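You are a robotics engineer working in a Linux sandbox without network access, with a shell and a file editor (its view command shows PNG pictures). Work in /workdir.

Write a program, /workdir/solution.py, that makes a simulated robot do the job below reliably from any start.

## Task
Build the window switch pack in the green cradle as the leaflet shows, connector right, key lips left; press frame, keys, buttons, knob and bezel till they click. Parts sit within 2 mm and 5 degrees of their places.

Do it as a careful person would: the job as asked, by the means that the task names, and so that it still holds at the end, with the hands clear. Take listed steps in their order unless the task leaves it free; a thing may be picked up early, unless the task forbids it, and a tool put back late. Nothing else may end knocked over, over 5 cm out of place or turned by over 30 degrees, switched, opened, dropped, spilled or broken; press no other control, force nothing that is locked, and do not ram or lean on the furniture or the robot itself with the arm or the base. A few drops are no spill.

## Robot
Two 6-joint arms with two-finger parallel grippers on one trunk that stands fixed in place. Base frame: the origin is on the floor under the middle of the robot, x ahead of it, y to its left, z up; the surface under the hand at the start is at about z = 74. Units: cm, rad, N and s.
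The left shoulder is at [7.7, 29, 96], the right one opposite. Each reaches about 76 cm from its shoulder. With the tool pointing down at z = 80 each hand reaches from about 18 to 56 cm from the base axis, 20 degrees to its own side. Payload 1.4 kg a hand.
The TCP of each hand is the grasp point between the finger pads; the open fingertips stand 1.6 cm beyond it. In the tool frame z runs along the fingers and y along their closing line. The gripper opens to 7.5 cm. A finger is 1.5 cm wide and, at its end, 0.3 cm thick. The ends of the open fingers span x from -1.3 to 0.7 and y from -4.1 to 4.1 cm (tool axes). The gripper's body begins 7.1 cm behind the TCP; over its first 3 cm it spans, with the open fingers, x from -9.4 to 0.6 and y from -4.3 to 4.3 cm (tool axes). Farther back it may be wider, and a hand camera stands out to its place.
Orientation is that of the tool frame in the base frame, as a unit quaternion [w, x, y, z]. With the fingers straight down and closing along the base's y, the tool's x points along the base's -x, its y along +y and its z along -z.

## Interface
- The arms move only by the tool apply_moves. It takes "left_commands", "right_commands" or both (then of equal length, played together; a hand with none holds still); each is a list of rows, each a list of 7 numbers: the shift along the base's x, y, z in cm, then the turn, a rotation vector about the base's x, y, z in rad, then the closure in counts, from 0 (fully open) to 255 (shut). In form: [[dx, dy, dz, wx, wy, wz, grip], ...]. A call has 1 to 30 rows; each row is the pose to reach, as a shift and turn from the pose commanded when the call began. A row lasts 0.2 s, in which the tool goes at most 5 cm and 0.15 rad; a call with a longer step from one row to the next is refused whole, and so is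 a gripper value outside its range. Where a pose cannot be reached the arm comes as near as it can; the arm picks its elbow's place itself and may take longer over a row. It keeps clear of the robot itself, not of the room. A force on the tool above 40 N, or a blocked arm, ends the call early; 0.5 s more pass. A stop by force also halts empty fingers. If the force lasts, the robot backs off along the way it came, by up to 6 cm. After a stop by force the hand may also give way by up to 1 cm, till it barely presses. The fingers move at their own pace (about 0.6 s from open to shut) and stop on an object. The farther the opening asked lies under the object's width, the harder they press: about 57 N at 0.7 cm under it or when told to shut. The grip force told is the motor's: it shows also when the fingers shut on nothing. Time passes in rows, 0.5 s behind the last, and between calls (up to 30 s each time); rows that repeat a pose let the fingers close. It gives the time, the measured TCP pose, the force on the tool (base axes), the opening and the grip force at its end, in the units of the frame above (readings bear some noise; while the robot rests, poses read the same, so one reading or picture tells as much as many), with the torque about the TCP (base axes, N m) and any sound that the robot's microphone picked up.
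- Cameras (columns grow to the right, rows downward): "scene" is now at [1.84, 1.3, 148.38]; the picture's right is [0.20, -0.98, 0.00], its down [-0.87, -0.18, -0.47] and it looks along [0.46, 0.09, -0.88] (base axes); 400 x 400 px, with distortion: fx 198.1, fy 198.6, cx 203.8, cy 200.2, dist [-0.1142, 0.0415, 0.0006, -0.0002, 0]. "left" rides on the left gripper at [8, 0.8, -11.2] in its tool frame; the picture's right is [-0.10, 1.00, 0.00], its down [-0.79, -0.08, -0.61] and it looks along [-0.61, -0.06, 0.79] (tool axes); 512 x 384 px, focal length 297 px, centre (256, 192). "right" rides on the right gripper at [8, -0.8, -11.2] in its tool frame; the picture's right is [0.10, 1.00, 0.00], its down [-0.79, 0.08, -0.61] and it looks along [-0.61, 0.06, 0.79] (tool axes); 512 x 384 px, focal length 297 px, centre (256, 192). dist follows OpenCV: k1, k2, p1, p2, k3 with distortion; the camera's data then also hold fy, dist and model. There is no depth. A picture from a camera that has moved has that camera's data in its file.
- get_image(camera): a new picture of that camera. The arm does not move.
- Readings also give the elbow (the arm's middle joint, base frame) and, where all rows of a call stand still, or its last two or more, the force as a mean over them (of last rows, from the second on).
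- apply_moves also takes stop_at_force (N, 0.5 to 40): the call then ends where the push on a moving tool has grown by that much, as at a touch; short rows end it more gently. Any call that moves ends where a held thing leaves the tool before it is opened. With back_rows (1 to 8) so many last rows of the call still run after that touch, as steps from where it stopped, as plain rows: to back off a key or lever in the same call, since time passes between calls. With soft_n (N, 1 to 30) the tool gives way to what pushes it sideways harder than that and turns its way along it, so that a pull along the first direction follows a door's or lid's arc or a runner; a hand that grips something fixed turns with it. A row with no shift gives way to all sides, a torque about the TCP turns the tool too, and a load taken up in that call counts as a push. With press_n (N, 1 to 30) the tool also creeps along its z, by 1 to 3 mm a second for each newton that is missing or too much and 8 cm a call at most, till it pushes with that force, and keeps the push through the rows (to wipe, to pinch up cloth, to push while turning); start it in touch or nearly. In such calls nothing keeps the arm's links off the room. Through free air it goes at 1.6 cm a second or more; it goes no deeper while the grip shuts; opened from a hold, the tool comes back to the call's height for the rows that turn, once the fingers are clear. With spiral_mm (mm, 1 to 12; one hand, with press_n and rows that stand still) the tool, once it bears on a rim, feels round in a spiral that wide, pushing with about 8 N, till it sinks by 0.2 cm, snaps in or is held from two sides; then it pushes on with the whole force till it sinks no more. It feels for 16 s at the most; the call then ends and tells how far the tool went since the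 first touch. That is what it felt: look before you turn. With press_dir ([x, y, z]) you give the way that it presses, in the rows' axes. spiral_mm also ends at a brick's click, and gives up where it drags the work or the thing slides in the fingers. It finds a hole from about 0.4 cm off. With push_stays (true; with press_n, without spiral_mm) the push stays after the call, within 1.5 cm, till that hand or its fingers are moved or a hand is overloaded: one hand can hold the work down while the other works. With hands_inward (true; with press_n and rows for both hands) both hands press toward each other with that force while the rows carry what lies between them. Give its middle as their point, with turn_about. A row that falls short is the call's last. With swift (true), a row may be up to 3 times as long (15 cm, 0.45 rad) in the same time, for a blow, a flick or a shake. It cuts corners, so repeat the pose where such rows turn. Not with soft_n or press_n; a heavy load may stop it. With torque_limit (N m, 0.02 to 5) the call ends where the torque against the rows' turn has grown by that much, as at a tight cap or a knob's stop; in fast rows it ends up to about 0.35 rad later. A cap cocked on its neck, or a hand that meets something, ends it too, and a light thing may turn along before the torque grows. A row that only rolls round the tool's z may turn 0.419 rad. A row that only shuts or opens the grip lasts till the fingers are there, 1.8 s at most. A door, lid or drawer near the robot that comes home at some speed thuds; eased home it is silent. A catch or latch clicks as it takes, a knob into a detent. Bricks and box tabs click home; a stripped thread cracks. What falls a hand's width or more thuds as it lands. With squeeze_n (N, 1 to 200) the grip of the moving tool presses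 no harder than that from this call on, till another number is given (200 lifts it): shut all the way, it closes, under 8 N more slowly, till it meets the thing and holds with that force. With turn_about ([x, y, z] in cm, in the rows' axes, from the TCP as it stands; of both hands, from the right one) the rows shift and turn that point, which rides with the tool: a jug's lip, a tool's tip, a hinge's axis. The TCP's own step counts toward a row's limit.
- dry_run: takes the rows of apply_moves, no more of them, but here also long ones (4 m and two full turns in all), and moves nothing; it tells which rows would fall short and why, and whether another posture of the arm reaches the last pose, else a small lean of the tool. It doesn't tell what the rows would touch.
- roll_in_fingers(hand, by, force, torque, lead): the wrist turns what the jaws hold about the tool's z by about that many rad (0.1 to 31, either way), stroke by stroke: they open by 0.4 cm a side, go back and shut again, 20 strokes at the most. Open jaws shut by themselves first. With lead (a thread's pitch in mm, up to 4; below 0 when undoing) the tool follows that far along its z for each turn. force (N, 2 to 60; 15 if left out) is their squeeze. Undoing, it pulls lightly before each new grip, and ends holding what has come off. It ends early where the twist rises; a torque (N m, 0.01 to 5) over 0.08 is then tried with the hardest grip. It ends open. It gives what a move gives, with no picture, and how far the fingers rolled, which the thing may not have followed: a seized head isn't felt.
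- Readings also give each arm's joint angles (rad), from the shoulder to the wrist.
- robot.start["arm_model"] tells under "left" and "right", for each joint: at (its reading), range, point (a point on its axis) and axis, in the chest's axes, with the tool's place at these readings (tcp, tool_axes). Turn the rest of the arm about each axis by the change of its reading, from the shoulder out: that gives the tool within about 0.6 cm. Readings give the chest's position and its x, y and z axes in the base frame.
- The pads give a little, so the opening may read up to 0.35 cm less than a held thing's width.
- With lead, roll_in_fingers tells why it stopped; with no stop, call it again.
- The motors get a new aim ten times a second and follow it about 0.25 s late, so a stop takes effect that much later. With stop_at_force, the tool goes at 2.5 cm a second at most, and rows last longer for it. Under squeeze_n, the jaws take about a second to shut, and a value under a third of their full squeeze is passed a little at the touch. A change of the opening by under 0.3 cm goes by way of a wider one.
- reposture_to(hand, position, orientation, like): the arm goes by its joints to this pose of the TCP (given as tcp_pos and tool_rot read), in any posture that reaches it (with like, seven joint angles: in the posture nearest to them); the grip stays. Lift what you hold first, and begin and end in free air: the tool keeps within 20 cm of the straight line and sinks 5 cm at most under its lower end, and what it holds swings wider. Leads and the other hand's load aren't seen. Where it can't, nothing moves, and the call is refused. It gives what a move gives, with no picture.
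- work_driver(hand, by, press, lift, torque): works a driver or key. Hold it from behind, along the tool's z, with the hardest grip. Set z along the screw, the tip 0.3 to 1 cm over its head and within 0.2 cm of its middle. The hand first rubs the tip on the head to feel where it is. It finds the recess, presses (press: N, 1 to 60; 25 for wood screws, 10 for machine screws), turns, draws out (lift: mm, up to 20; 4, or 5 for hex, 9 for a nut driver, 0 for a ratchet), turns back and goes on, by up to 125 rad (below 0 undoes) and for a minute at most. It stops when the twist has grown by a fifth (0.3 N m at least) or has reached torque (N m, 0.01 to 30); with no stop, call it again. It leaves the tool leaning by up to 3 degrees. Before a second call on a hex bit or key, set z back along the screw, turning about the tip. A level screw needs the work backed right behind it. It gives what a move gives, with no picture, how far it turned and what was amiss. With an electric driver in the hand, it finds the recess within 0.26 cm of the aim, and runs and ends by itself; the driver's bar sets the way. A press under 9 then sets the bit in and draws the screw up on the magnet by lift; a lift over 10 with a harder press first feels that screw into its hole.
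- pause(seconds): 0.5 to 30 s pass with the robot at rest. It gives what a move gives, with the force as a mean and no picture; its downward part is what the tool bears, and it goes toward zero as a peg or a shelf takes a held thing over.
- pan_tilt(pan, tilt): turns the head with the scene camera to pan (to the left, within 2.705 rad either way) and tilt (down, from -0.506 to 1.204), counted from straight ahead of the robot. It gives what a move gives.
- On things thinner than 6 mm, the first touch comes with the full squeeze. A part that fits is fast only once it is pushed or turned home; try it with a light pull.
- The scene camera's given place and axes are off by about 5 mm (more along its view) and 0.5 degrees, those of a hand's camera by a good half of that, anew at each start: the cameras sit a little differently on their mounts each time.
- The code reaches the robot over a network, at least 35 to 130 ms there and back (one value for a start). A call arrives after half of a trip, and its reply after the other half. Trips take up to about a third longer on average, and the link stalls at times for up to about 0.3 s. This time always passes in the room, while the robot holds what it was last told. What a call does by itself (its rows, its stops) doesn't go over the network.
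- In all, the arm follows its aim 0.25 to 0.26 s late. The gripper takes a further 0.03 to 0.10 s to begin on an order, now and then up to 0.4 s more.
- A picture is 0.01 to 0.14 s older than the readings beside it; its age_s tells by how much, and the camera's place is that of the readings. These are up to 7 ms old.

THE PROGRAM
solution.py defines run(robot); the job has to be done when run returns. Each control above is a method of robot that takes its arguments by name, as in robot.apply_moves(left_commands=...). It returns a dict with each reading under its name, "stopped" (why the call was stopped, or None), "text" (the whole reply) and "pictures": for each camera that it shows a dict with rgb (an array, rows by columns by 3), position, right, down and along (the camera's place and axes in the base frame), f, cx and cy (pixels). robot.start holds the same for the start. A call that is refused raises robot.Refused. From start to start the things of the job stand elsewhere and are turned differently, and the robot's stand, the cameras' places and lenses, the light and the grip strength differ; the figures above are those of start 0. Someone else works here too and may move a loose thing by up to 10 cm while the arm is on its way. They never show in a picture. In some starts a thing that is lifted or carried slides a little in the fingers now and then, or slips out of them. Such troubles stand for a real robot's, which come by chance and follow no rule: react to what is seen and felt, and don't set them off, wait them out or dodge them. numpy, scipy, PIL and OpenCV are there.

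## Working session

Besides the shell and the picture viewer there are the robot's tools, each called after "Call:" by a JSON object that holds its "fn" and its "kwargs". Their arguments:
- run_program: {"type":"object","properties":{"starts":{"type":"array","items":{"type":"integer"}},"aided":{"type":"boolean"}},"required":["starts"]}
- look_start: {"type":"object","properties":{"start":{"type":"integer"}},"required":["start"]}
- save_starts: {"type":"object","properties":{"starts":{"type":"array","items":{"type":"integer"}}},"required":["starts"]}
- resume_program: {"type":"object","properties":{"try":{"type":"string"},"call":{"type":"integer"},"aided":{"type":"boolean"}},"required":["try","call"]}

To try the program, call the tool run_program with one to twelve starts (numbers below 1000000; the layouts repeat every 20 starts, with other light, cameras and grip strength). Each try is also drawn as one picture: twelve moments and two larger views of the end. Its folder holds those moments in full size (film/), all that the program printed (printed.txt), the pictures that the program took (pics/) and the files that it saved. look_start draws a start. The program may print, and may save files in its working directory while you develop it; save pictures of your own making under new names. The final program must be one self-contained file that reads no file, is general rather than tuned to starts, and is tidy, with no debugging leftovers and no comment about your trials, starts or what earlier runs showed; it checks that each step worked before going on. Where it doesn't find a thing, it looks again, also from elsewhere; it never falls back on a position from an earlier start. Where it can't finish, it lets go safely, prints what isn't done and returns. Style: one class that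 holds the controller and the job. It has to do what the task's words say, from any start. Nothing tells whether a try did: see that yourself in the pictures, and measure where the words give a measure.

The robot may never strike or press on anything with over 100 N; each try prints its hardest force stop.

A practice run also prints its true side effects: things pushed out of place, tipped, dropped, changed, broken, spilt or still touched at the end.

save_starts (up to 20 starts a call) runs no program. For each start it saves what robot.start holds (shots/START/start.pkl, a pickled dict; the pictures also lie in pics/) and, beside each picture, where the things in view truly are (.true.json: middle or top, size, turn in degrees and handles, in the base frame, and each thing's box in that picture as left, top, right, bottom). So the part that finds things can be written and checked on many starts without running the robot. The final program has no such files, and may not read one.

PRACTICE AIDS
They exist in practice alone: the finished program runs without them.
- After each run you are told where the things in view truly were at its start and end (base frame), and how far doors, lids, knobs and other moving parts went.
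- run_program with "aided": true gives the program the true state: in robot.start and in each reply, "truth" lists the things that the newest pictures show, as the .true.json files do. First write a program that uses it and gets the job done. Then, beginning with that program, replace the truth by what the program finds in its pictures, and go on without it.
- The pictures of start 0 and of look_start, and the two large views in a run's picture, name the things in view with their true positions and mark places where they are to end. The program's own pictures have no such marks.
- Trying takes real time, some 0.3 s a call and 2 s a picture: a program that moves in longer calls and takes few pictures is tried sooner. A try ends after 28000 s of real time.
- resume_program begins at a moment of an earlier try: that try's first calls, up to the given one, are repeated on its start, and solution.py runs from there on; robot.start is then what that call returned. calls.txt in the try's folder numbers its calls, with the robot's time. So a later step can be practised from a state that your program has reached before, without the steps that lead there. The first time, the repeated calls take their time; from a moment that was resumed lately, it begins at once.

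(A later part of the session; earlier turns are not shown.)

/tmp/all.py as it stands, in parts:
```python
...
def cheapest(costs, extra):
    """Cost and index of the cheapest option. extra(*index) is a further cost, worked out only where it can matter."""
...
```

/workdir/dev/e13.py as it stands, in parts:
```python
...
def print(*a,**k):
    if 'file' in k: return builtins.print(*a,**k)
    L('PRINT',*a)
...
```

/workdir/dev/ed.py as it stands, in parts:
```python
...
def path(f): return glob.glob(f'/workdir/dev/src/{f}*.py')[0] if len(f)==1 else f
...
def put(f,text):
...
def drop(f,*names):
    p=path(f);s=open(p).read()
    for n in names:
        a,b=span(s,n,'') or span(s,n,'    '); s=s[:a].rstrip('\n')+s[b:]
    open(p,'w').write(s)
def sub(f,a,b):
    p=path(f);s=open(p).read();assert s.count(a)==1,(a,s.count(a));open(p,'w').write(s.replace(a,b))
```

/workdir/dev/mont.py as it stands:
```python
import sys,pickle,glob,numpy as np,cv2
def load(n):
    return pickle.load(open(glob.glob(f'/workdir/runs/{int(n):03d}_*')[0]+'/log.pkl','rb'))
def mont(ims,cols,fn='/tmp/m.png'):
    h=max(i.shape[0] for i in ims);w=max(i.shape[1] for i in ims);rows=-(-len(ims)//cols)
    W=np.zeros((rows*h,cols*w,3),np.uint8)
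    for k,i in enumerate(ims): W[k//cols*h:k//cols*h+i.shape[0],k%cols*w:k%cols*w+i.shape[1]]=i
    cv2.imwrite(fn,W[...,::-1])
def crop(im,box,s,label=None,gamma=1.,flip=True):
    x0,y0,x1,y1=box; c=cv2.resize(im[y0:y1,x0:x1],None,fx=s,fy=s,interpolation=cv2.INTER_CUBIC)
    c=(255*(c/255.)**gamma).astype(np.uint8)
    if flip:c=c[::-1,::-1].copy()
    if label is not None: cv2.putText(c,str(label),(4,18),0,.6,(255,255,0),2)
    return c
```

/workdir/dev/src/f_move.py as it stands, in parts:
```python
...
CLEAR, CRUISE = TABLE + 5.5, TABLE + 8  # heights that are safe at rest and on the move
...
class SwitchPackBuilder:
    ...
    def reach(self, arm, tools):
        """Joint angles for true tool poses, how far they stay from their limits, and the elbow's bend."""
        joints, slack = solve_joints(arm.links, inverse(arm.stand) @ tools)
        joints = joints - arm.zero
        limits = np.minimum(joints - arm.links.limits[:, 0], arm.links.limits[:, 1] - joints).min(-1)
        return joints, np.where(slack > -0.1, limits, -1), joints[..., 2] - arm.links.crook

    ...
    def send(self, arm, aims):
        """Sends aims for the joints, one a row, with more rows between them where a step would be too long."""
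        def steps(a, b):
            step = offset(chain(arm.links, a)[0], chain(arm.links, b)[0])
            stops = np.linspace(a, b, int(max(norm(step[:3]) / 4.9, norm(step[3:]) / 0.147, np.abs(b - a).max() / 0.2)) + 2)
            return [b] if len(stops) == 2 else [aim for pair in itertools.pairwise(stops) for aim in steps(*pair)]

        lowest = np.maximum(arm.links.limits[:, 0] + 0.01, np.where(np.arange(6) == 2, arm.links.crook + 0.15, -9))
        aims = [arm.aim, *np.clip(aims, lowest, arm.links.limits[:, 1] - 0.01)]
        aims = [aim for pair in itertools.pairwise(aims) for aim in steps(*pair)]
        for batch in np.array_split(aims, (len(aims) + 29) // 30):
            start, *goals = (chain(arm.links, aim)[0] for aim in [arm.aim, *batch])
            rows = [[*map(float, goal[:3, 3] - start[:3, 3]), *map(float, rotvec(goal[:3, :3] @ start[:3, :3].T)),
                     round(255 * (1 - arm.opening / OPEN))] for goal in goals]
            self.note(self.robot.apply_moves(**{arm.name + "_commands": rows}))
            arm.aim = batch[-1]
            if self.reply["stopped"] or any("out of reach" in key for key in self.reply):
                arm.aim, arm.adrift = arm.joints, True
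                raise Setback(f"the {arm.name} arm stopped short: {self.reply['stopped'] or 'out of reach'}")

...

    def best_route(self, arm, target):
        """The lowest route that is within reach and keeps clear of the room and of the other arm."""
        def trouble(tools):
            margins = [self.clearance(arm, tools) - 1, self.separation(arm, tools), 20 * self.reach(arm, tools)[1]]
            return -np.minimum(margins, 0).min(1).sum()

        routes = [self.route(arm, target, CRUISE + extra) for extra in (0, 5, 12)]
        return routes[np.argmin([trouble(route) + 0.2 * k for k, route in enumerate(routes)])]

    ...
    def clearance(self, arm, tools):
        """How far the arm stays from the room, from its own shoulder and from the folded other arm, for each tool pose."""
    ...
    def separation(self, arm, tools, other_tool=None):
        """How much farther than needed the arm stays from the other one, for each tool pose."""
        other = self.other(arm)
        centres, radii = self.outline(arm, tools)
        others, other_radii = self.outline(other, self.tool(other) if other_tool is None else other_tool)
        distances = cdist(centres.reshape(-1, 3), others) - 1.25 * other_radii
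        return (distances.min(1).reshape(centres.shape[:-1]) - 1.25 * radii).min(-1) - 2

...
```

```bash
cd /workdir/dev && sed -n 228,270p src/g_see.py; cat tap.py e13.py; cat ed.py; cat sm.sh; cat lg.py
```

```text
                kinds.remove(thing.kind)
        return kinds

    def take_stock(self, view, spared=None):
        """Forgets the things that the picture does not show where they were, and looks for those not known."""
        for thing in self.besides(spared):
            if (thing.share < 0.4 and thing.count >= 14 and self.is_loose(thing)
                    or thing.share < 0.3 and thing.count >= 60 and thing.kind in STANDS):
                self.forget(thing, view)
        self.spot_large(view, LONG + STANDS[:1])
        self.spot_large(view, STANDS[1:])
        self.chart(view, self.spot_small(view), 45)

    def is_loose(self, thing):
        return thing.step is None and thing.parent is self.bench and thing.kind not in STANDS + ["cradle"]

    def new_thing(self, kind, place, sigma=None):
        return node(inverse(self.bench.local) @ place, self.bench, SHAPES[kind], sigma, kind=kind, step=None, share=0, count=0, play=0)

    def refine(self, view, thing, reaches):
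        result = fit([(view, thing)], [thing], view.scene, reaches)
        thing.share, thing.count = result.share[0], result.count[0]
        return thing

    def spot_large(self, view, kinds):
        """Adds the missing stands or flat parts of these kinds that the picture shows."""
        if not set(kinds) & set(self.missing()):
            return
        hidden = silhouettes(view, [thing for thing in self.things if thing.kind not in STANDS + ["cradle"] * (kinds[0] in LONG)
                                    or thing.kind in STANDS and kinds[0] in STANDS])
        hidden |= ~self.on_mat(on_plane(view, np.indices(hidden.shape[::-1]).T, TABLE + 0.6), -3)
        middle, found = on_plane(view, np.array([256.0, 130]), TABLE), []
        for kind, place in flat_candidates(view, [kind for kind in kinds if kind in self.missing()], middle, 30, hidden):
            found.append(self.fit_large(view, kind, place))
        for thing in sorted(found, key=lambda thing: -thing.share):
            taken = any(norm(world(old)[:2, 3] - world(thing)[:2, 3]) < 2.5 for old in self.things if old.kind in kinds)
            in_view = sample(view.usable, project(view, moved(world(thing), thing.shape.mids))[0]).mean()
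            plausible = thing.share > 0.7 and thing.count > 45 and in_view > 0.6 and self.on_mat(world(thing)[:3, 3], 1)
            if plausible and thing.kind in self.missing() and not taken:
                thing.sigma = leeway(thing.local, 0.2, 0.02, *[0.2, 0.03] * (thing.kind in LONG))
                self.things.append(thing)
                view.scene.append(thing)



# ======== DEV HARNESS
import pickle, time, traceback, re, os
LOG=open('log.txt','w')
np.set_printoptions(precision=2,suppress=True,linewidth=220)
def L(*a): print(*a,file=LOG,flush=True)
USUAL=re.compile(r"(left|right)_(tcp_pos|tool_rot|ft_force|mean force|torque|finger_gap|grip_force|joint angles|elbow)|stopped|text|time|chest|head pan|pictures|taken|truth|(left|right) joints allow")
class Tap:
    def __init__(s,robot):
        s.r=robot; s.start=robot.start; s.Refused=robot.Refused; s.n=0; s.f=open('calls.pkl','wb'); pickle.dump(('start',{},dict(robot.start)),s.f); s.t=0; s.odd=[]
    def mark(s,tag,**kw): pickle.dump(('mark',dict(kw,tag=tag),None),s.f); s.f.flush()
    def __getattr__(s,name):
        def call(**kw):
            s.n+=1
            out=getattr(s.r,name)(**kw); o=dict(out)
            o['pictures']={c:{**p,'rgb':None} for c,p in (out.get('pictures') or {}).items()}; o['n']=s.n
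            pickle.dump((name,kw,o),s.f); s.f.flush(); s.t=out.get('time',s.t)
            if out.get('truth'): s.truth=out['truth']
            odd={k:v for k,v in out.items() if not USUAL.match(k)}
            if out.get('stopped'): odd['stopped']=out['stopped']
            if odd and not (name=='dry_run' and not any('short' in k for k in odd)): L('   !',s.n,name,str(odd)[:300]); s.odd.append(odd)
            return out
        return call
NAMES={'dark grey housing':'housing','green circuit board':'board','silicone key pad':'pad','white guide frame':'frame','grey trim bezel':'bezel','orange pusher':'pusher','silver window key':'silver key','black window key':'black key','red push button':'red button','green push button':'green button','blue push button':'blue button','black mirror knob':'knob'}
def mm(a,b): return (offset(a,b)*[10,10,10,57.3,57.3,57.3]).round(1)
def desc(t): return f"{t.kind}@{t.local[:3,3].round(1)}{np.degrees(heading(t.local)):.0f}/{np.degrees(np.arccos(np.clip(t.local[2,2],-1,1))):.0f} s{t.share:.2f}x{t.count:.0f}"
class Dev(SwitchPackBuilder):
    def snapshot(s,tag,views):
        s.robot.mark(tag,n=s.robot.n,cams=[world(v) for v in views],bench=s.bench.local,mat=s.mat,leaflet=s.room[1].local,things=[dict(kind=t.kind,pose=world(t),share=t.share,count=t.count,sigma=t.sigma,held=t.parent is not s.bench,built=t.step is not None) for t in s.things],
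            arms=[dict(hand=a.hand.local,mount=a.mount.local,gap=a.gap if a.held else a.opening,zero=a.zero,joints=a.joints,lead=a.lead,opening=a.opening) for a in s.arms])
    def look(s,arms,focus=()):
        t=time.process_time(); v=super().look(arms,focus); s.snapshot('look',v)
        L(f' look#{s.robot.n} t={s.robot.t} cpu={time.process_time()-t:.1f}',*[f'{a.name[0]}{mm(np.eye(4),a.trim)}' for a in arms],' '.join(f"{'*'*among(t,focus)}{t.kind[:3]}{t.share:.2f}" for t in s.things if t.count and (among(t,focus) or t.share<.6)),*[f'held{mm(a.held.prior,a.held.local)}' for a in arms if a.held]); return v
    def plan(s,t,st):
        p=super().plan(t,st); L('plan',desc(t),p and (p.arm.name,round(-np.degrees(np.arcsin((world(t)@p.grip)[2,0]))),round(float(p.cost),1),p.rest is not None)); return p
    def settle(s,arm,target,point,m,tries=8):
        n=s.robot.n;e=lambda:((moved(s.tool(arm),point)-moved(target,point))*10).round(1);a=e();r=super().settle(arm,target,point,m,tries);L(f'   settle#{n}',a,*([s.robot.n-n,e()] if s.robot.n>n else []),round(r,1));return r
    def rel(s,arm,step): return mm(s.seat(step),s.tool(arm)@arm.held.local)
    def take_stock(s,view,*a):
        t=time.process_time(); old=list(s.things); super().take_stock(view,*a); s.snapshot('stock',[view])
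        for x in old:
            if not among(x,s.things): L('   - lost',desc(x))
        for x in s.things:
            if not among(x,old): L('   + new',desc(x),f"e{getattr(x,'error',0):.2f} m{getattr(x,'merit',0):.2f}")
        if time.process_time()-t>.2: L(f'   stock cpu={time.process_time()-t:.1f}')
import builtins
def print(*a,**k):
    if 'file' in k: return builtins.print(*a,**k)
    L('PRINT',*a)
class Dev2(Dev):
    def tr(s,th):
        c=[x for x in getattr(s.robot,'__dict__').get('truth',[]) if NAMES.get(x['name'])==th.kind]
        if c: x=min(c,key=lambda x:norm(x['centre']-world(th)[:3,3]));return x['centre'],x['yaw'],x['tilt'],x['foot_top_z']
    def build_in(s,step): L('=====',step.kind,s.robot.n,s.robot.t);s.step=step;return super().build_in(step)
    def align(s,arm,step,sc): super().align(arm,step,sc);L('sunk',s.robot.n,s.rel(arm,step))
    def press(s,arm,T,p,f,*a): r=super().press(arm,T,p,f,*a);L('press',f,s.robot.n,((moved(s.tool(arm),p)-moved(T,p))@s.bench.local[:3,:3]*10).round(1));return r
    def take_hold(s,arm,plan,w): super().take_hold(arm,plan,w);L('gap',s.robot.n,arm.gap,plan.width,mm(inverse(plan.grip),arm.held.local))
    def seat_error(s,th,st): e=super().seat_error(th,st);L('seat',mm(s.seat(st),world(th)),round(th.share,2),s.tr(th));return e
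    def tap(s,spot,*a): L('TAP',s.robot.n,spot,*a);return super().tap(spot,*a)
    def view_point(s,p,*a,**k): r=super().view_point(p,*a,**k);L('  view',moved(inverse(s.bench.local),p)[:2].round(),r and r.name);return r
    def survey(s,v,h): super().survey(v,h);s.robot.mark('survey',n=s.robot.n,clutter=s.clutter,promise=s.promise,bare=s.bare)
def run(robot):
    t=Tap(robot); b=Dev2(t)
    try: b.build();builtins.print(len(b.built),b.snaps,b.pops)
    except Exception: L(traceback.format_exc()); builtins.print('EXC',len(b.built))
"tiny source editing helpers: put(file,text) replaces top-level defs / methods by name; sub(file,a,b)"
import re,glob
def path(f): return glob.glob(f'/workdir/dev/src/{f}*.py')[0] if len(f)==1 else f
def span(s,name,ind):
    m=re.search(rf'^{ind}def {name}\(',s,re.M)
    if not m: return None
    e=re.search(rf'\n\n+(?= {{0,{len(ind)}}}\S)',s[m.start():])
    return m.start(),(m.start()+e.start() if e else len(s.rstrip('\n')))
def put(f,text):
    p=path(f);s=open(p).read();text=text.strip('\n');ind=re.match(' *',text).group();last=None
    for d in re.split(rf'\n\n+(?={ind}def )',text):
        name=re.match(r' *def (\w+)',d).group(1);sp=span(s,name,ind);gap='\n\n' if ind else '\n\n\n'
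        if sp: s=s[:sp[0]]+d+s[sp[1]:]
        elif last: e=span(s,last,ind)[1]; s=s[:e]+gap+d+s[e:]
        else: s=s.rstrip('\n')+gap+d+'\n'
        last=name
    open(p,'w').write(s)
def drop(f,*names):
    p=path(f);s=open(p).read()
    for n in names:
        a,b=span(s,n,'') or span(s,n,'    '); s=s[:a].rstrip('\n')+s[b:]
    open(p,'w').write(s)
def sub(f,a,b):
    p=path(f);s=open(p).read();assert s.count(a)==1,(a,s.count(a));open(p,'w').write(s.replace(a,b))
#!/bin/bash
# summary of a run's logs
r=$1; shift
for d in ${@:-$(ls -d /workdir/runs/${r}_start* | sed 's/.*start//')}; do echo "## $d"; grep -E "=====|PRINT|TAP|pop|thud|stopped|out of reach|Error" /workdir/runs/${r}_start$d/log.txt | sed -E 's/===== (.{3}).* ([0-9]+) ([0-9]+)\.[0-9]*/\1\2/; s/PRINT (Trying again: )?(the )?/! /; s/ +/ /g; s/TAP ([0-9]+).*/TAP\1/' | cut -c1-70 | uniq -c | sed -E 's/^ *1 //; s/^ *([0-9]+) /\1x /' | tr '\n' ' '; echo; done
"lg.py RUN START A B [width] [grep]: log lines between two call numbers"
import sys,re
r,s,a,b=sys.argv[1:5];w=int(sys.argv[5]) if len(sys.argv)>5 else 150;g=sys.argv[6] if len(sys.argv)>6 else '.';n=0
for l in open(f'/workdir/runs/{int(r):03d}_start{s}/log.txt'):
    m=re.match(r'\s*(?:look#|settle#|gap |sunk |press \d+ |TAP |! |===== [a-z ]+ )(\d+)',l)
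    if m:n=int(m.group(1))
    if int(a)<=n<=int(b) and 'stock cpu' not in l and re.search(g,l): print(re.sub(r'(?<![0-9])0(?=[.][0-9])| t=\S+ cpu=\S+| e\d\.\d+ m\d\.\d+','',re.sub(r' +',' ',l.strip()).replace('[ ','[').replace('. ',' '))[:w])
```

```bash
cd /workdir/dev && cat lib.py; cat pl.py; cat show.py; cat chk.py; ls; ls ../runs | tail -30
```

```text
import glob,pickle,sys,time,json,os
os.environ['OMP_NUM_THREADS']=os.environ['OPENBLAS_NUM_THREADS']='1'
SRC=''.join(open(f).read() for f in sorted(glob.glob('/workdir/dev/src/*.py')));open('/tmp/all.py','w').write(SRC)
exec(compile(SRC,'/tmp/all.py','exec'))
from mont import mont,crop
np.set_printoptions(precision=2,suppress=True,linewidth=190)
def rundir(n,s=None): return sorted(glob.glob(f'/workdir/runs/{int(n):03d}_start'+('*' if s is None else str(s))))[0]
def u8(im,gamma=1): return np.clip(255*(np.maximum(im,0)/255)**gamma,0,255).astype(np.uint8)
def draw(view,found,s=2,box=None,gamma=.7,flip=True):
    im=cv2.resize(u8(view.image,gamma),None,fx=s,fy=s,interpolation=cv2.INTER_CUBIC); allp=[]
    for p in found:
        if not p or p.view is not view: continue
        px=project(view,moved(world(p.thing),p.points))[0]; allp.append(px)
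        for a,d,m,w in zip(px,p.along,p.miss,p.score):
            c=(0,255,0) if abs(m)<.5 and w>.5 else (255,255,0) if abs(m)<1 and w>.5 else (255,0,0)
            cv2.line(im,tuple((((a-d*.25+.5)*s-.5)*16).astype(int)),tuple((((a+d*.25+.5)*s-.5)*16).astype(int)),c,1,cv2.LINE_AA,4)
    if box=='auto':
        P=np.vstack(allp); box=np.r_[np.maximum(P.min(0)-10,0),P.max(0)+10].astype(int)
    if box is not None: im=im[int(box[1]*s):int(box[3]*s),int(box[0]*s):int(box[2]*s)]
    return im[::-1,::-1].copy() if flip else im
def calls(d,pics=True):
    f=open(d+'/calls.pkl','rb');out=[];files=sorted(glob.glob(d+'/pics/*.png'),key=lambda x:int(os.path.basename(x).split('_')[0]))[3:]
    while True:
        try: c=pickle.load(f)
        except Exception: return out
        if c[0]=='get_image':
            for cam,p in c[2]['pictures'].items():
                p['file']=files.pop(0); assert cam in p['file']
                if pics: p['rgb']=cv2.imread(p['file'])[...,::-1]
        out.append(c)
def state(run,s,n):
    "builder with arms' readings after call n, and things of the last look"
    C=calls(rundir(run,s),False)
    class R: start=C[0][2]
    b=SwitchPackBuilder(R);b.C=C
    for c in C[1:]:
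        if c[0]=='mark': b.m=c[1]
        elif c[0]!='dry_run':
            if c[2]['n']>n: b.next=c;break
            if c[0]!='get_image': b.note(c[2])
    return b
def looks(run,s,pick=lambda m:True):
    "yields (mark, views, things, scene) with the logged poses"
    C=calls(rundir(run,s),False);gains={}
    for i,c in enumerate(C):
        if c[0]=='mark' and c[1]['tag']=='look' and pick(c[1]):
            m=c[1];things=[node(t['pose'],shape=SHAPES[t['kind']],kind=t['kind'],t=t) for t in m['things']];F=[];P=[]
            for t in things: t.lit=not t.t['held'] or t.t['built'] or t.kind in LONG
            for a in m['arms']:
                h=node(a['hand']);F+=[node(pose((0,sd*a['gap']/2,0)),h,f,kind='finger') for sd,f in zip(BOTH,FINGERS)];P.append(node(np.eye(4),h,PALM,kind='palm'))
            V=[]
            for g,cam in zip([x for x in C[max(i-6,0):i] if x[0]=='get_image'][-len(m['cams']):],m['cams']):
                (name,p),=g[2]['pictures'].items();v=picture_view({**p,'rgb':cv2.imread(p['file'])[...,::-1]},gains.get(name));gains[name]=v.gains
                v.local=v.prior=cam;v.usable[288:]=0;v.usable*=~silhouettes(v,F,2);v.name=name;v.cam=(run,s,name);v.truth=g[2].get('truth');V.append(v)
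            yield m,V,things,things+F+P
def rebuilt(run,s,pick=lambda m:True):
    "yields (builder, mark, views) as they were just after each look"
    C=calls(rundir(run,s),False)
    class R: start=C[0][2]
    for m,V,things,scene in looks(run,s,pick):
        b=SwitchPackBuilder(R);b.bench=node(m['bench']);b.mat=m['mat'];b.room=b.room[:1]+[node(m['leaflet'],b.bench,SHAPES['leaflet'])]
        hi=b.mat[1];b.room+=[node(np.eye(4),b.bench,shape_of([w],50)) for w in (block(hi[0]+1,hi[0]+30,-90,90,-1,90,MAT),block(-90,90,hi[1]+6,hi[1]+30,-1,90,MAT))]
        for t in things: t.local=t.prior=inverse(m['bench'])@t.local;t.parent=b.bench;t.share,t.count,t.sigma=t.t['share'],t.t['count'],t.t['sigma'];t.step=STEPS[0] if t.t['built'] else None;t.play=0
        b.things=things;b.cradle=things[0];b.built=[t for t in things if t.step]
        b.promise=b.nearness(b.bench.local[:3,3],30);b.clutter=0*b.promise;b.bare=b.promise>-1
        for a,h in zip(b.arms,m['arms']): a.zero,a.joints,a.lead,a.opening=h['zero'],h['joints'],h['lead'],h['opening'];a.gap=h['gap'];a.mount.local=h['mount'];a.stand=h['hand']@inverse(b.tool(a))
        for v in V: v.scene=list(scene)
        yield b,m,V
"planner check on the true layouts"
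from lib import *
ALL=pickle.load(open('/workdir/dev/truths.pkl','rb'))
def layout(s):
    st=pickle.load(open(f'/workdir/shots/{s}/start.pkl','rb'))
    class R:
        start=st
        def get_image(s,camera): return st
    b=SwitchPackBuilder(R());b.withdraw=lambda a:0;b.find_bench(0)
    for t in ALL[int(s)%20]:
        k=t['kind'];sh=SHAPES[k];Rz=rotation((0,0,np.radians(t['yaw'])))
        if k=='pusher' and t['centre'][2]<74.6: Rz=Rz@ON_END
        P=pose(np.array(t['centre'])-Rz@(sh.low+sh.high)/2,Rz)
        if k not in('board','pad','frame'):P=resting(k,Rz,(*t['centre'][:2],74))
        b.things.append(b.new_thing(k,P))
    for k,p in(('rack',(0,-10.2,0)),('rails',(-21.1,-4,0)),('rest',(-20.6,-16.5,0))): b.things.append(b.new_thing(k,b.bench.local@pose(p)))
    b.bare=distance_to(b.things,b.cells())>1.5
    return b
if __name__=='__main__':
  for s in sys.argv[1:]:
    b=layout(s);out=[];t0=time.time()
    for t in list(b.things):
        if not b.is_loose(t):continue
        st=Record(**vars([x for x in STEPS if x.kind==t.kind][0]));st.base='cradle';d='';c=0;old=t.local
        for i in range(4):
            p=b.plan(t,st)
            if np.isinf(p.cost): d+='NONE';break
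            T=world(t)@p.grip;d+=f"{p.arm.name[0]}{-np.degrees(np.arcsin(T[2,0])):.0f}";c=p.cost if i==0 else c
            if p.rest is None:break
            t.local=inverse(b.bench.local)@p.rest
        t.local=old
        if 'NONE' in d or c>3.5: out.append(f"{t.kind[:3]}:{d}({c:.1f},{min(norm(world(t)[:2,3]-a.links.base[:2]) for a in b.arms):.0f})")
    print(s,b.bench.local[:2,3].round(),*out,f'{time.time()-t0:.0f}s',flush=True)
"show.py run start call[:kind[:zoom]] ... : crops of the pictures of those looks, around the named (or held) thing; suffix + overlays edges"
from lib import *
C=calls(rundir(sys.argv[1],sys.argv[2]),False);ims=[];S=int(os.environ.get('S',380))
for a in sys.argv[3:]:
    ov=a.endswith('+');a=a.rstrip('+').split(':');i=[i for i,c in enumerate(C) if c[0]=='mark' and c[1]['tag']=='look' and c[1]['n']>=int(a[0])][0];m=C[i][1]
    th=[t for t in m['things'] if (t['kind'].startswith(a[1]) if len(a)>1 and a[1] else t['held'] and not t['built'])];th=min(th,key=lambda t:norm(t['pose'][:3,3]-m['bench'][:3,3])-99*t['held']) if th else None
    for c,cam in zip(C[i-len(m['cams']):i],m['cams']):
        p=list(c[2]['pictures'].values())[0];im=cv2.imread(p['file']);v=Record(focal=p['f'],centre=np.array([255.5,191.5]))
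        if th:
            sh=SHAPES[th['kind']];px,d=project(v,moved(th['pose'],(sh.low+sh.high)/2),cam);r=(float(a[2]) if len(a)>2 else norm(sh.high-sh.low)*.5+.8)*297/d
        else: px,r=np.array([256,192.]),256
        if th and (d<0 or not(0<px[0]<512 and 0<px[1]<384)): continue
        k=S/2/r;M=np.array([[-k,0,S/2+k*px[0]],[0,-k,S/2+k*px[1]]]);o=u8(cv2.warpAffine(im,M,(S,S),flags=cv2.INTER_CUBIC).astype(float),float(os.environ.get('G',.75)))
        if ov:
            v.local=cam;v.parent=None;v.usable=np.ones((384,512),np.float32);sc=[node(t['pose'],shape=SHAPES[t['kind']]) for t in m['things']]
            for t in sc:
                q=probes(v,t,sc)
                for x,dd in zip(q.pixel,q.along) if q else []: cv2.line(o,*[tuple(((M@np.r_[x+s*dd*.22,1])*16).astype(int)) for s in(1,-1)],(0,0,255),1,cv2.LINE_AA,4)
        cv2.putText(o,str(m['n']),(3,15),0,.5,(0,255,255));ims.append(o)
w=min(len(ims),1560//S);ims+=[0*ims[0]]*(-len(ims)%w);cv2.imwrite('/tmp/m.png',np.vstack([np.hstack(ims[i:i+w]) for i in range(0,len(ims),w)]))
"static check: undefined names, unknown self attributes, harness signatures"
import ast,builtins,sys,symtable
src=open(sys.argv[1] if len(sys.argv)>1 else '/workdir/solution.py').read();tree=ast.parse(src)
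top=symtable.symtable(src,'s','exec');known={s.get_name() for s in top.get_symbols() if s.is_assigned() or s.is_imported() or s.is_namespace()}|set(dir(builtins));used=set()
def walk(t):
    for s in t.get_symbols():
        if s.is_global() and s.is_referenced():
            used.add(s.get_name())
            if s.get_name() not in known: print('undefined',s.get_name(),'in',t.get_name())
    for c in t.get_children(): walk(c)
walk(top)
cls={c.name:c for c in tree.body if isinstance(c,ast.ClassDef)};M={f.name:f for f in cls['SwitchPackBuilder'].body if isinstance(f,ast.FunctionDef)}
stored={n.attr for n in ast.walk(tree) if isinstance(n,ast.Attribute) and isinstance(n.ctx,ast.Store)};called=set()
F={f.name:f for f in tree.body if isinstance(f,ast.FunctionDef)}
def arity(f,c,k):
    if any(isinstance(a,ast.Starred) for a in c.args) or f.args.vararg: return
    n=len(c.args)+k;hi=len(f.args.args);lo=hi-len(f.args.defaults)
    if n>hi or n+len(c.keywords)<lo or (not f.args.kwarg and any(x.arg and x.arg not in [a.arg for a in f.args.args] for x in c.keywords)): print('arity',f.name,c.lineno)
for n in ast.walk(tree):
    if isinstance(n,ast.Attribute) and isinstance(n.value,ast.Name) and n.value.id=='self':
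        called.add(n.attr)
        if n.attr not in M and n.attr not in stored: print('unknown attr',n.attr,n.lineno)
    if isinstance(n,ast.Call) and isinstance(n.func,ast.Attribute) and getattr(n.func.value,'id','')=='self' and n.func.attr in M: arity(M[n.func.attr],n,1)
    if isinstance(n,ast.Call) and isinstance(n.func,ast.Name) and n.func.id in F: arity(F[n.func.id],n,0)
for c in cls.values():
    for f in c.body:
        if c.name.startswith('Dev') and isinstance(f,ast.FunctionDef):
            if f.name in M and not f.args.vararg and len(f.args.args)!=len(M[f.name].args.args): print('harness',f.name)
names={n.id for n in ast.walk(tree) if isinstance(n,ast.Name) and isinstance(n.ctx,ast.Load)}
print('unused:',sorted((known-set(dir(builtins)))-names),sorted(set(M)-called))
aims.py
bak
base0.py
base1.py
bundle.py
bz.py
chk.py
e1.py
e10.py
e11.py
e12.py
e13.py
e14.py
e15.py
e2.py
e3.py
e4.py
e5.py
e6.py
e7.py
e8.py
e9.py
ed.py
fake.py
film.py
fing.py
fr.py
fr2.py
held.py
k1.pkl
k1.py
k10.py
k11.py
k12.py
k13.py
k2.py
k3.py
k4.pkl
k4.py
k5.pkl
k5.py
k5a.pkl
k6.py
k7.py
k8.py
k9.py
kin0.py
lg.py
lib.py
m1.py
m2.py
m3.py
m4.py
meas.py
models.py
mont.py
obs.pkl
oor.py
pl.py
pt.py
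rect0.py
replay.py
show.py
sm.sh
src
t.py
t1.py
t2.py
tap.py
tr.py
truths.pkl
truths.py
017_start13
017_start4
017_start8
018_start0
018_start11
019_start0
019_start4
020_start0
020_start11
021_start10
021_start12
021_start14
021_start2
021_start3
021_start5
021_start6
021_start7
022_start14
023_start10
023_start12
023_start15
023_start16
023_start17
023_start18
023_start19
023_start2
023_start3
023_start5
023_start6
023_start7
```

```bash
cd /workdir/dev && grep -l "pop" ../runs/*/log.txt; grep -h "heard" ../runs/02*/log.txt | sed -E 's/^ *! [0-9]+ //' | cut -c1-110 | sed -E 's/[0-9]+(\.[0-9]+)?/N/g' | sort | uniq -c | sort -rn | head -20; grep -h "stopped" ../runs/0[12]*/log.txt | sed -E 's/^ *! [0-9]+ //' | sed -E 's/[0-9]+(\.[0-9]+)?/N/g' | cut -c1-200 | sort | uniq -c | sort -rn | head; ./sm.sh 023
```

```text
../runs/015_start4/log.txt
../runs/016_start4/log.txt
../runs/021_start10/log.txt
../runs/021_start12/log.txt
../runs/021_start14/log.txt
../runs/021_start2/log.txt
../runs/021_start3/log.txt
../runs/021_start5/log.txt
../runs/021_start6/log.txt
../runs/021_start7/log.txt
../runs/023_start3/log.txt
    107 apply_moves {'heard': 'snap'}
      1 apply_moves {'heard': 'snap', 'stops so far': N, 'stopped': 'stopped in row N (right hand): the arm was block
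      1 apply_moves {'heard': 'pop'}
     25 PRINT Trying again: the left arm stopped short: out of reach.
      8 PRINT Trying again: the right arm stopped short: out of reach.
      4 PRINT Looking again: the left arm stopped short: out of reach.
      3 SETBACK the right arm stopped short: None
      3 SETBACK the left arm stopped short: None
      1 apply_moves {'the left forearm leant on something, up to N N': '', 'stops so far': N, 'stopped': 'stopped in row N (left hand): the arm was blocked (forearm on something outside); the commanded pose i
      1 apply_moves {'stopped': 'stopped in row N (right hand): the held thing left the tool; the commanded pose is now the measured one'}
      1 apply_moves {'stopped': 'stopped in row N (left hand): the held thing left the tool; the commanded pose is now the measured one'}
      1 apply_moves {'heard': 'snap', 'stops so far': N, 'stopped': 'stopped in row N (right hand): the arm was blocked; the commanded pose is now the measured one'}
      1 PRINT Trying again: the right arm stopped short: stopped in row N (right hand): the held thing left the tool; the commanded pose is now the measured one.
## 10
 ! 21 apply_moves {'left hand out of reach, approached as far as the a ! Looking again: the left arm stopped short: out of reach.  ! 23 apply_moves {'left hand out of reach, approached as far as the a ! Looking again: the left arm stopped short: out of reach.  ! 25 apply_moves {'left hand out of reach, approached as far as the a ! Looking again: the left arm stopped short: out of reach.  ! 27 apply_moves {'left hand out of reach, approached as far as the a ! Looking again: the left arm stopped short: out of reach. ! Giving up: the cradle was not found. Not done: housing, board, pad,   ! 30 apply_moves {'left hand out of reach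, approached as far as the a  ! 32 apply_moves {'left hand out of reach, approached as far as the a  ! 34 apply_moves {'left hand out of reach, approached as far as the a 
## 12
hou22 boa50 pad79 fra103 pus141 pus185 pus211 pus236 sil277 sil299 bla340 bla392 red433 kno456 gre482 blu524 bez546 ! The switch pack is built. 
## 15
hou22 ! housing has slid in the fingers. boa78 ! no board is to be seen. pad178 fra208 pus257 pus296 pus331 pus397 sil450 sil496 TAP496 bla550 bla599 red653 kno679 gre730  ! 755 apply_moves {'heard': 'snap', 'stops so far': 1, 'stopped': 'st ! right arm stopped short: stopped in row 10 (right hand): the arm was 7x ! no green button is to be seen. ! Giving up: the green button could not be built in. Not done: green b 
## 16
hou22 boa64 pad123 fra158 pus211 pus243 pus299 pus338 sil376 sil398 ! silver key has slid in the fingers. bla452 bla491 red511 kno553 gre605 blu648 bez685 ! The switch pack is built. 
## 17
hou22 boa52 pad89 fra118 pus165 pus189 pus217 pus242 sil283 sil324 bla373 bla420 red464 kno499 gre550 blu578 bez614 ! The switch pack is built. 
## 18
hou22 boa63 pad105 fra158 pus192 pus219 pus247 pus276 sil317 sil341 bla379 bla419 red442 kno488 gre539 blu563 bez609 ! The switch pack is built. 
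## 19
hou22 boa57 8x ! fingers have not caught the board. ! Giving up: the board could not be built in. Not done: board, pad, fr 
## 2
hou23 boa55 ! no board is to be seen. pad156 fra181 pus233 pus256 pus284 pus336 sil386 sil442 bla485 bla505 red532 kno557 gre587 blu614 bez661 ! The switch pack is built. 
## 3
hou22 boa51 pad98 fra130 pus183 pus212 pus255 pus287 sil342 sil385 bla407 bla428  ! 440 apply_moves {'stopped': 'stopped in row 11 (right hand): the he ! right arm stopped short: stopped in row 11 (right hand): the held th  ! 529 apply_moves {'heard': 'pop'} TAP532 red541 kno610 gre684 blu739 TAP808 bez815 6x ! bezel has slipped.  ! 864 apply_moves {'the left forearm leant on something, up to 13 N': ! left arm stopped short: stopped in row 13 (left hand): the arm was b ! fingers have not caught the bezel. ! Giving up: the bezel could not be built in. Not done: bezel. 
## 5
hou21 boa75 pad105 fra130 pus163 pus188 pus214 pus244 sil278 sil314 bla352 bla379 red404 kno436 gre462 blu496 bez531 ! The switch pack is built. 
## 6
hou22 boa66 pad105 fra135 pus186 pus243 pus280 pus311 sil367 sil412 bla438 bla472 red502 kno545 gre580 blu615 bez670 ! The switch pack is built. 
## 7
hou23 boa69 4x ! fingers have not caught the board. pad161 fra189 pus219 pus264 pus292 pus333 sil377 sil418 bla446 bla472 red520 kno575 gre599 blu639 bez668 ! The switch pack is built. 
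```

```bash
cd /workdir/dev && python3 lg.py 23 3 505 541 170; echo; python3 lg.py 23 3 815 850 170
```

```text
look#509 l[.1 1.5 -1 -.1 -0 -.3] r[-0 .3 .3 .1 -.1 -0 ] *cra.92 *fra.71 *bla.88 held[10.7 -.6 -8.8 .5 .1 .9]
settle#509 [-1.6 1.5 -6.3] 2.0
settle#511 [-.2 .7 -4.6] 4 [-1.1 -.1 -4.6] 2.4
look#517 l[.1 1.1 -.7 -.2 -0 -.2] r[.2 .6 .2 .1 -.1 -0 ] *cra.93 *fra.68 *bla.80 held[6.9 -.4 -5.7 .3 -.1 .9]
settle#517 [-2.1 -0 -4.6] 1.9
settle#519 [0 -.3 -3.8] 4 [-1 .7 -5.5] 2.3
look#525 l[.1 .7 -.7 -.2 0 -.1] r[0 .6 .3 .1 -.1 -0 ] *cra.93 *fra.72 *bla.67 held[4.7 -0 -4.5 -0 1.1 0 ]
! 526 apply_moves {'heard': 'snap'}
sunk 526 [-3.5 1.3 3.5 -.9 3.4 -1.4]
press 1 528 [-3.8 2.1 2.7]
! 529 apply_moves {'heard': 'pop'}
look#532 l[-0 -.3 -.1 -.1 .1 -0 ] r[.1 .6 .3 0 -.1 -.1] *cra.92 *bla.76
seat [.3 -.3 -.2 .1 .7 -.4] .76 ([46.9, 9.4, 77.5], -45.0, 0, [76.6, 78.5])
TAP 532 [47.71 9.42 78.3 ] 10
look#535 l[-.1 .1 -.2 0 0 -0 ]
settle#536 [-2.1 -.9 -5.4] 2 [-0 -.9 -5 ] .7
! 539 apply_moves {'heard': 'snap'}
press 10 540 [1.8 -.3 .6]
===== red button 541 901.6
plan red button@[2.8 5.7 -0 ]95/0 s.00x0 ('left', 25, 1.0, False)

===== bezel 815 1308.3
plan bezel@[14.1 8.3 -0 ]176/0 s.96x250 ('left', 45, 3.9, True)
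look#817 l[-.2 .8 -.2 .5 .6 -.1] *bez.90
settle#818 [-2 .6 -5.7] .3
settle#819 [4.8 -2.8 4.6] 1 [1.8 -.9 3.9] .5
gap 822 1.17 1.3 [0 .4 1.5 -.5 0 -0 ]
look#823 l[.4 1 -1.8 -.1 -.1 -.1] *bez.98 hou.54 fra.07 gre.00 blu.00 held[.3 .2 1.1 .2 .9 .8]
look#826 l[.2 -.2 .2 0 -0 -.1] *bez.92 bla.03 held[.3 .5 1 .2 .8 .6]
look#831 l[-.8 -0 -.7 -.2 -0 -.1] *bez.98 sil.46 bla.47
plan bezel@[-23.7 17 -0 ]104/0 s.98x173 ('left', 25, .6, False)
look#833 l[0 .1 -.5 0 -.1 -0 ] *bez.85
settle#834 [2.4 -1.6 .8] 2 [1.6 -.2 .6] .8
settle#837 [2.7 1.5 5.6] .6
gap 841 5.59 5.72 [-4.2 0 -5.5 0 1 0 ]
look#842 l[-0 0 0 0 0 -0.] *bez.74 held[-.9 0 1.2 .1 .1 -.3]
! 844 apply_moves {'the left forearm leant on something, up to 13 N': ''}
! 845 apply_moves {'the left forearm leant on something, up to 10 N': ''}
look#847 l[1.3 5.2 -.2 -.8 -.1 -.7] r[-.9 0 .1 -.1 .2 -0 ] *cra.92 *bez.28 *fra.82 held[-5.2 .3 3.8 .1 .1 -.3]
PRINT Trying again: the bezel has slipped.
! 848 pause {'the left forearm leant on something, up to 10 N': ''}
! 849 apply_moves {'the left forearm leant on something, up to 10 N': ''}
look#850 l[-1.2 -1.2 -1.8 .3 -.3 .2] *bez.26 held[-5.2 .3 3.8 .1 .1 -.3]
PRINT Trying again: the bezel has slipped.
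```

```bash
cd /workdir/dev && cat > t.py <<'EOF'
from ed import *
sub('f','''                arm.aim, arm.adrift = arm.joints, True
                raise''','''                for halted in self.arms if self.reply["stopped"] else [arm]:
                    halted.aim, halted.adrift = halted.joints, True
                raise''')
put('f','''
    def margin(self, arm, tools):
        """For each tool pose, by how much (cm) the arm has more room than it needs on the move."""
        return np.min([self.clearance(arm, tools) - 1.5, self.separation(arm, tools) - 3, 20 * self.reach(arm, tools)[1]], 0)

    def best_route(self, arm, target):
        """The lowest and straightest route that is within reach and keeps clear of the room and of the other arm."""
        @functools.cache
        def route(level, side):
            return self.route(arm, target, CRUISE + (0, 5, 12)[level], (0, 10, -10)[side])

        def trouble(*choice):
            tools = route(*choice)
            margins = np.array([self.clearance(arm, tools) - 1.5, self.separation(arm, tools) - 3, 20 * self.reach(arm, tools)[1]])
            return np.maximum(np.minimum(margins[:, [0, -1]].min(1), 0) - margins.min(1), 0) @ (2, 1, 2)

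        return route(*cheapest(np.add.outer((0, 0.2, 0.4), (0, 0.3, 0.3)), trouble)[1])
''')
drop('f','margin')
s=open(path('f')).read()
print(s[s.index('    def best_route'):][:1200])
EOF
python3 t.py; grep -n "def " src/f_move.py | tr '\n' ' '
```

```text
    def best_route(self, arm, target):
        """The lowest and straightest route that is within reach and keeps clear of the room and of the other arm."""
        @functools.cache
        def route(level, side):
            return self.route(arm, target, CRUISE + (0, 5, 12)[level], (0, 10, -10)[side])

        def trouble(*choice):
            tools = route(*choice)
            margins = np.array([self.clearance(arm, tools) - 1.5, self.separation(arm, tools) - 3, 20 * self.reach(arm, tools)[1]])
            return np.maximum(np.minimum(margins[:, [0, -1]].min(1), 0) - margins.min(1), 0) @ (2, 1, 2)

        return route(*cheapest(np.add.outer((0, 0.2, 0.4), (0, 0.3, 0.3)), trouble)[1])

    def is_clear(self, arm, target):
        """Whether the route to a pose keeps off the other arm, or at least comes no nearer to it."""
        separation = self.separation(arm, self.best_route(arm, target))
        return separation.min() > min(separation[0] - 0.5, 0.7)

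    def nudge(self, arm, steps):
        """Turns single joints by a few mrad with a short pulse, while friction holds the others."""
        way, friction = np.sign(steps), self.friction(arm, arm.joints)
        lead = np.whe
20:    def __init__(self, robot): 41:    def other(self, arm): 44:    def note(self, reply): 56:    def tool(self, arm): 61:    def readings_for(self, arm, tool): 65:    def reach(self, arm, tools): 72:    def friction(self, arm, joints): 76:    def send(self, arm, aims): 78:        def steps(a, b): 97:    def anchor(self, arm): 106:    def follow(self, arm, tools, rest=1): 122:    def glide(self, arm, target, step=0.45): 126:    def best_route(self, arm, target): 129:        def route(level, side): 132:        def trouble(*choice): 139:    def is_clear(self, arm, target): 144:    def nudge(self, arm, steps): 154:    def settle(self, arm, target, point, measure, tries=8): 179:    def clearance(self, arm, tools): 188:    def separation(self, arm, tools, other_tool=None): 196:    def outline(self, arm, tools): 203:    def route(self, arm, target, height): 209:        def lifted(tool): 226:    def travel(self, arm, target, insist=False): 238:    def withdraw(self, arm): 246:    def vantages(self, arm, point, distance, pixel, count=5000): 
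```

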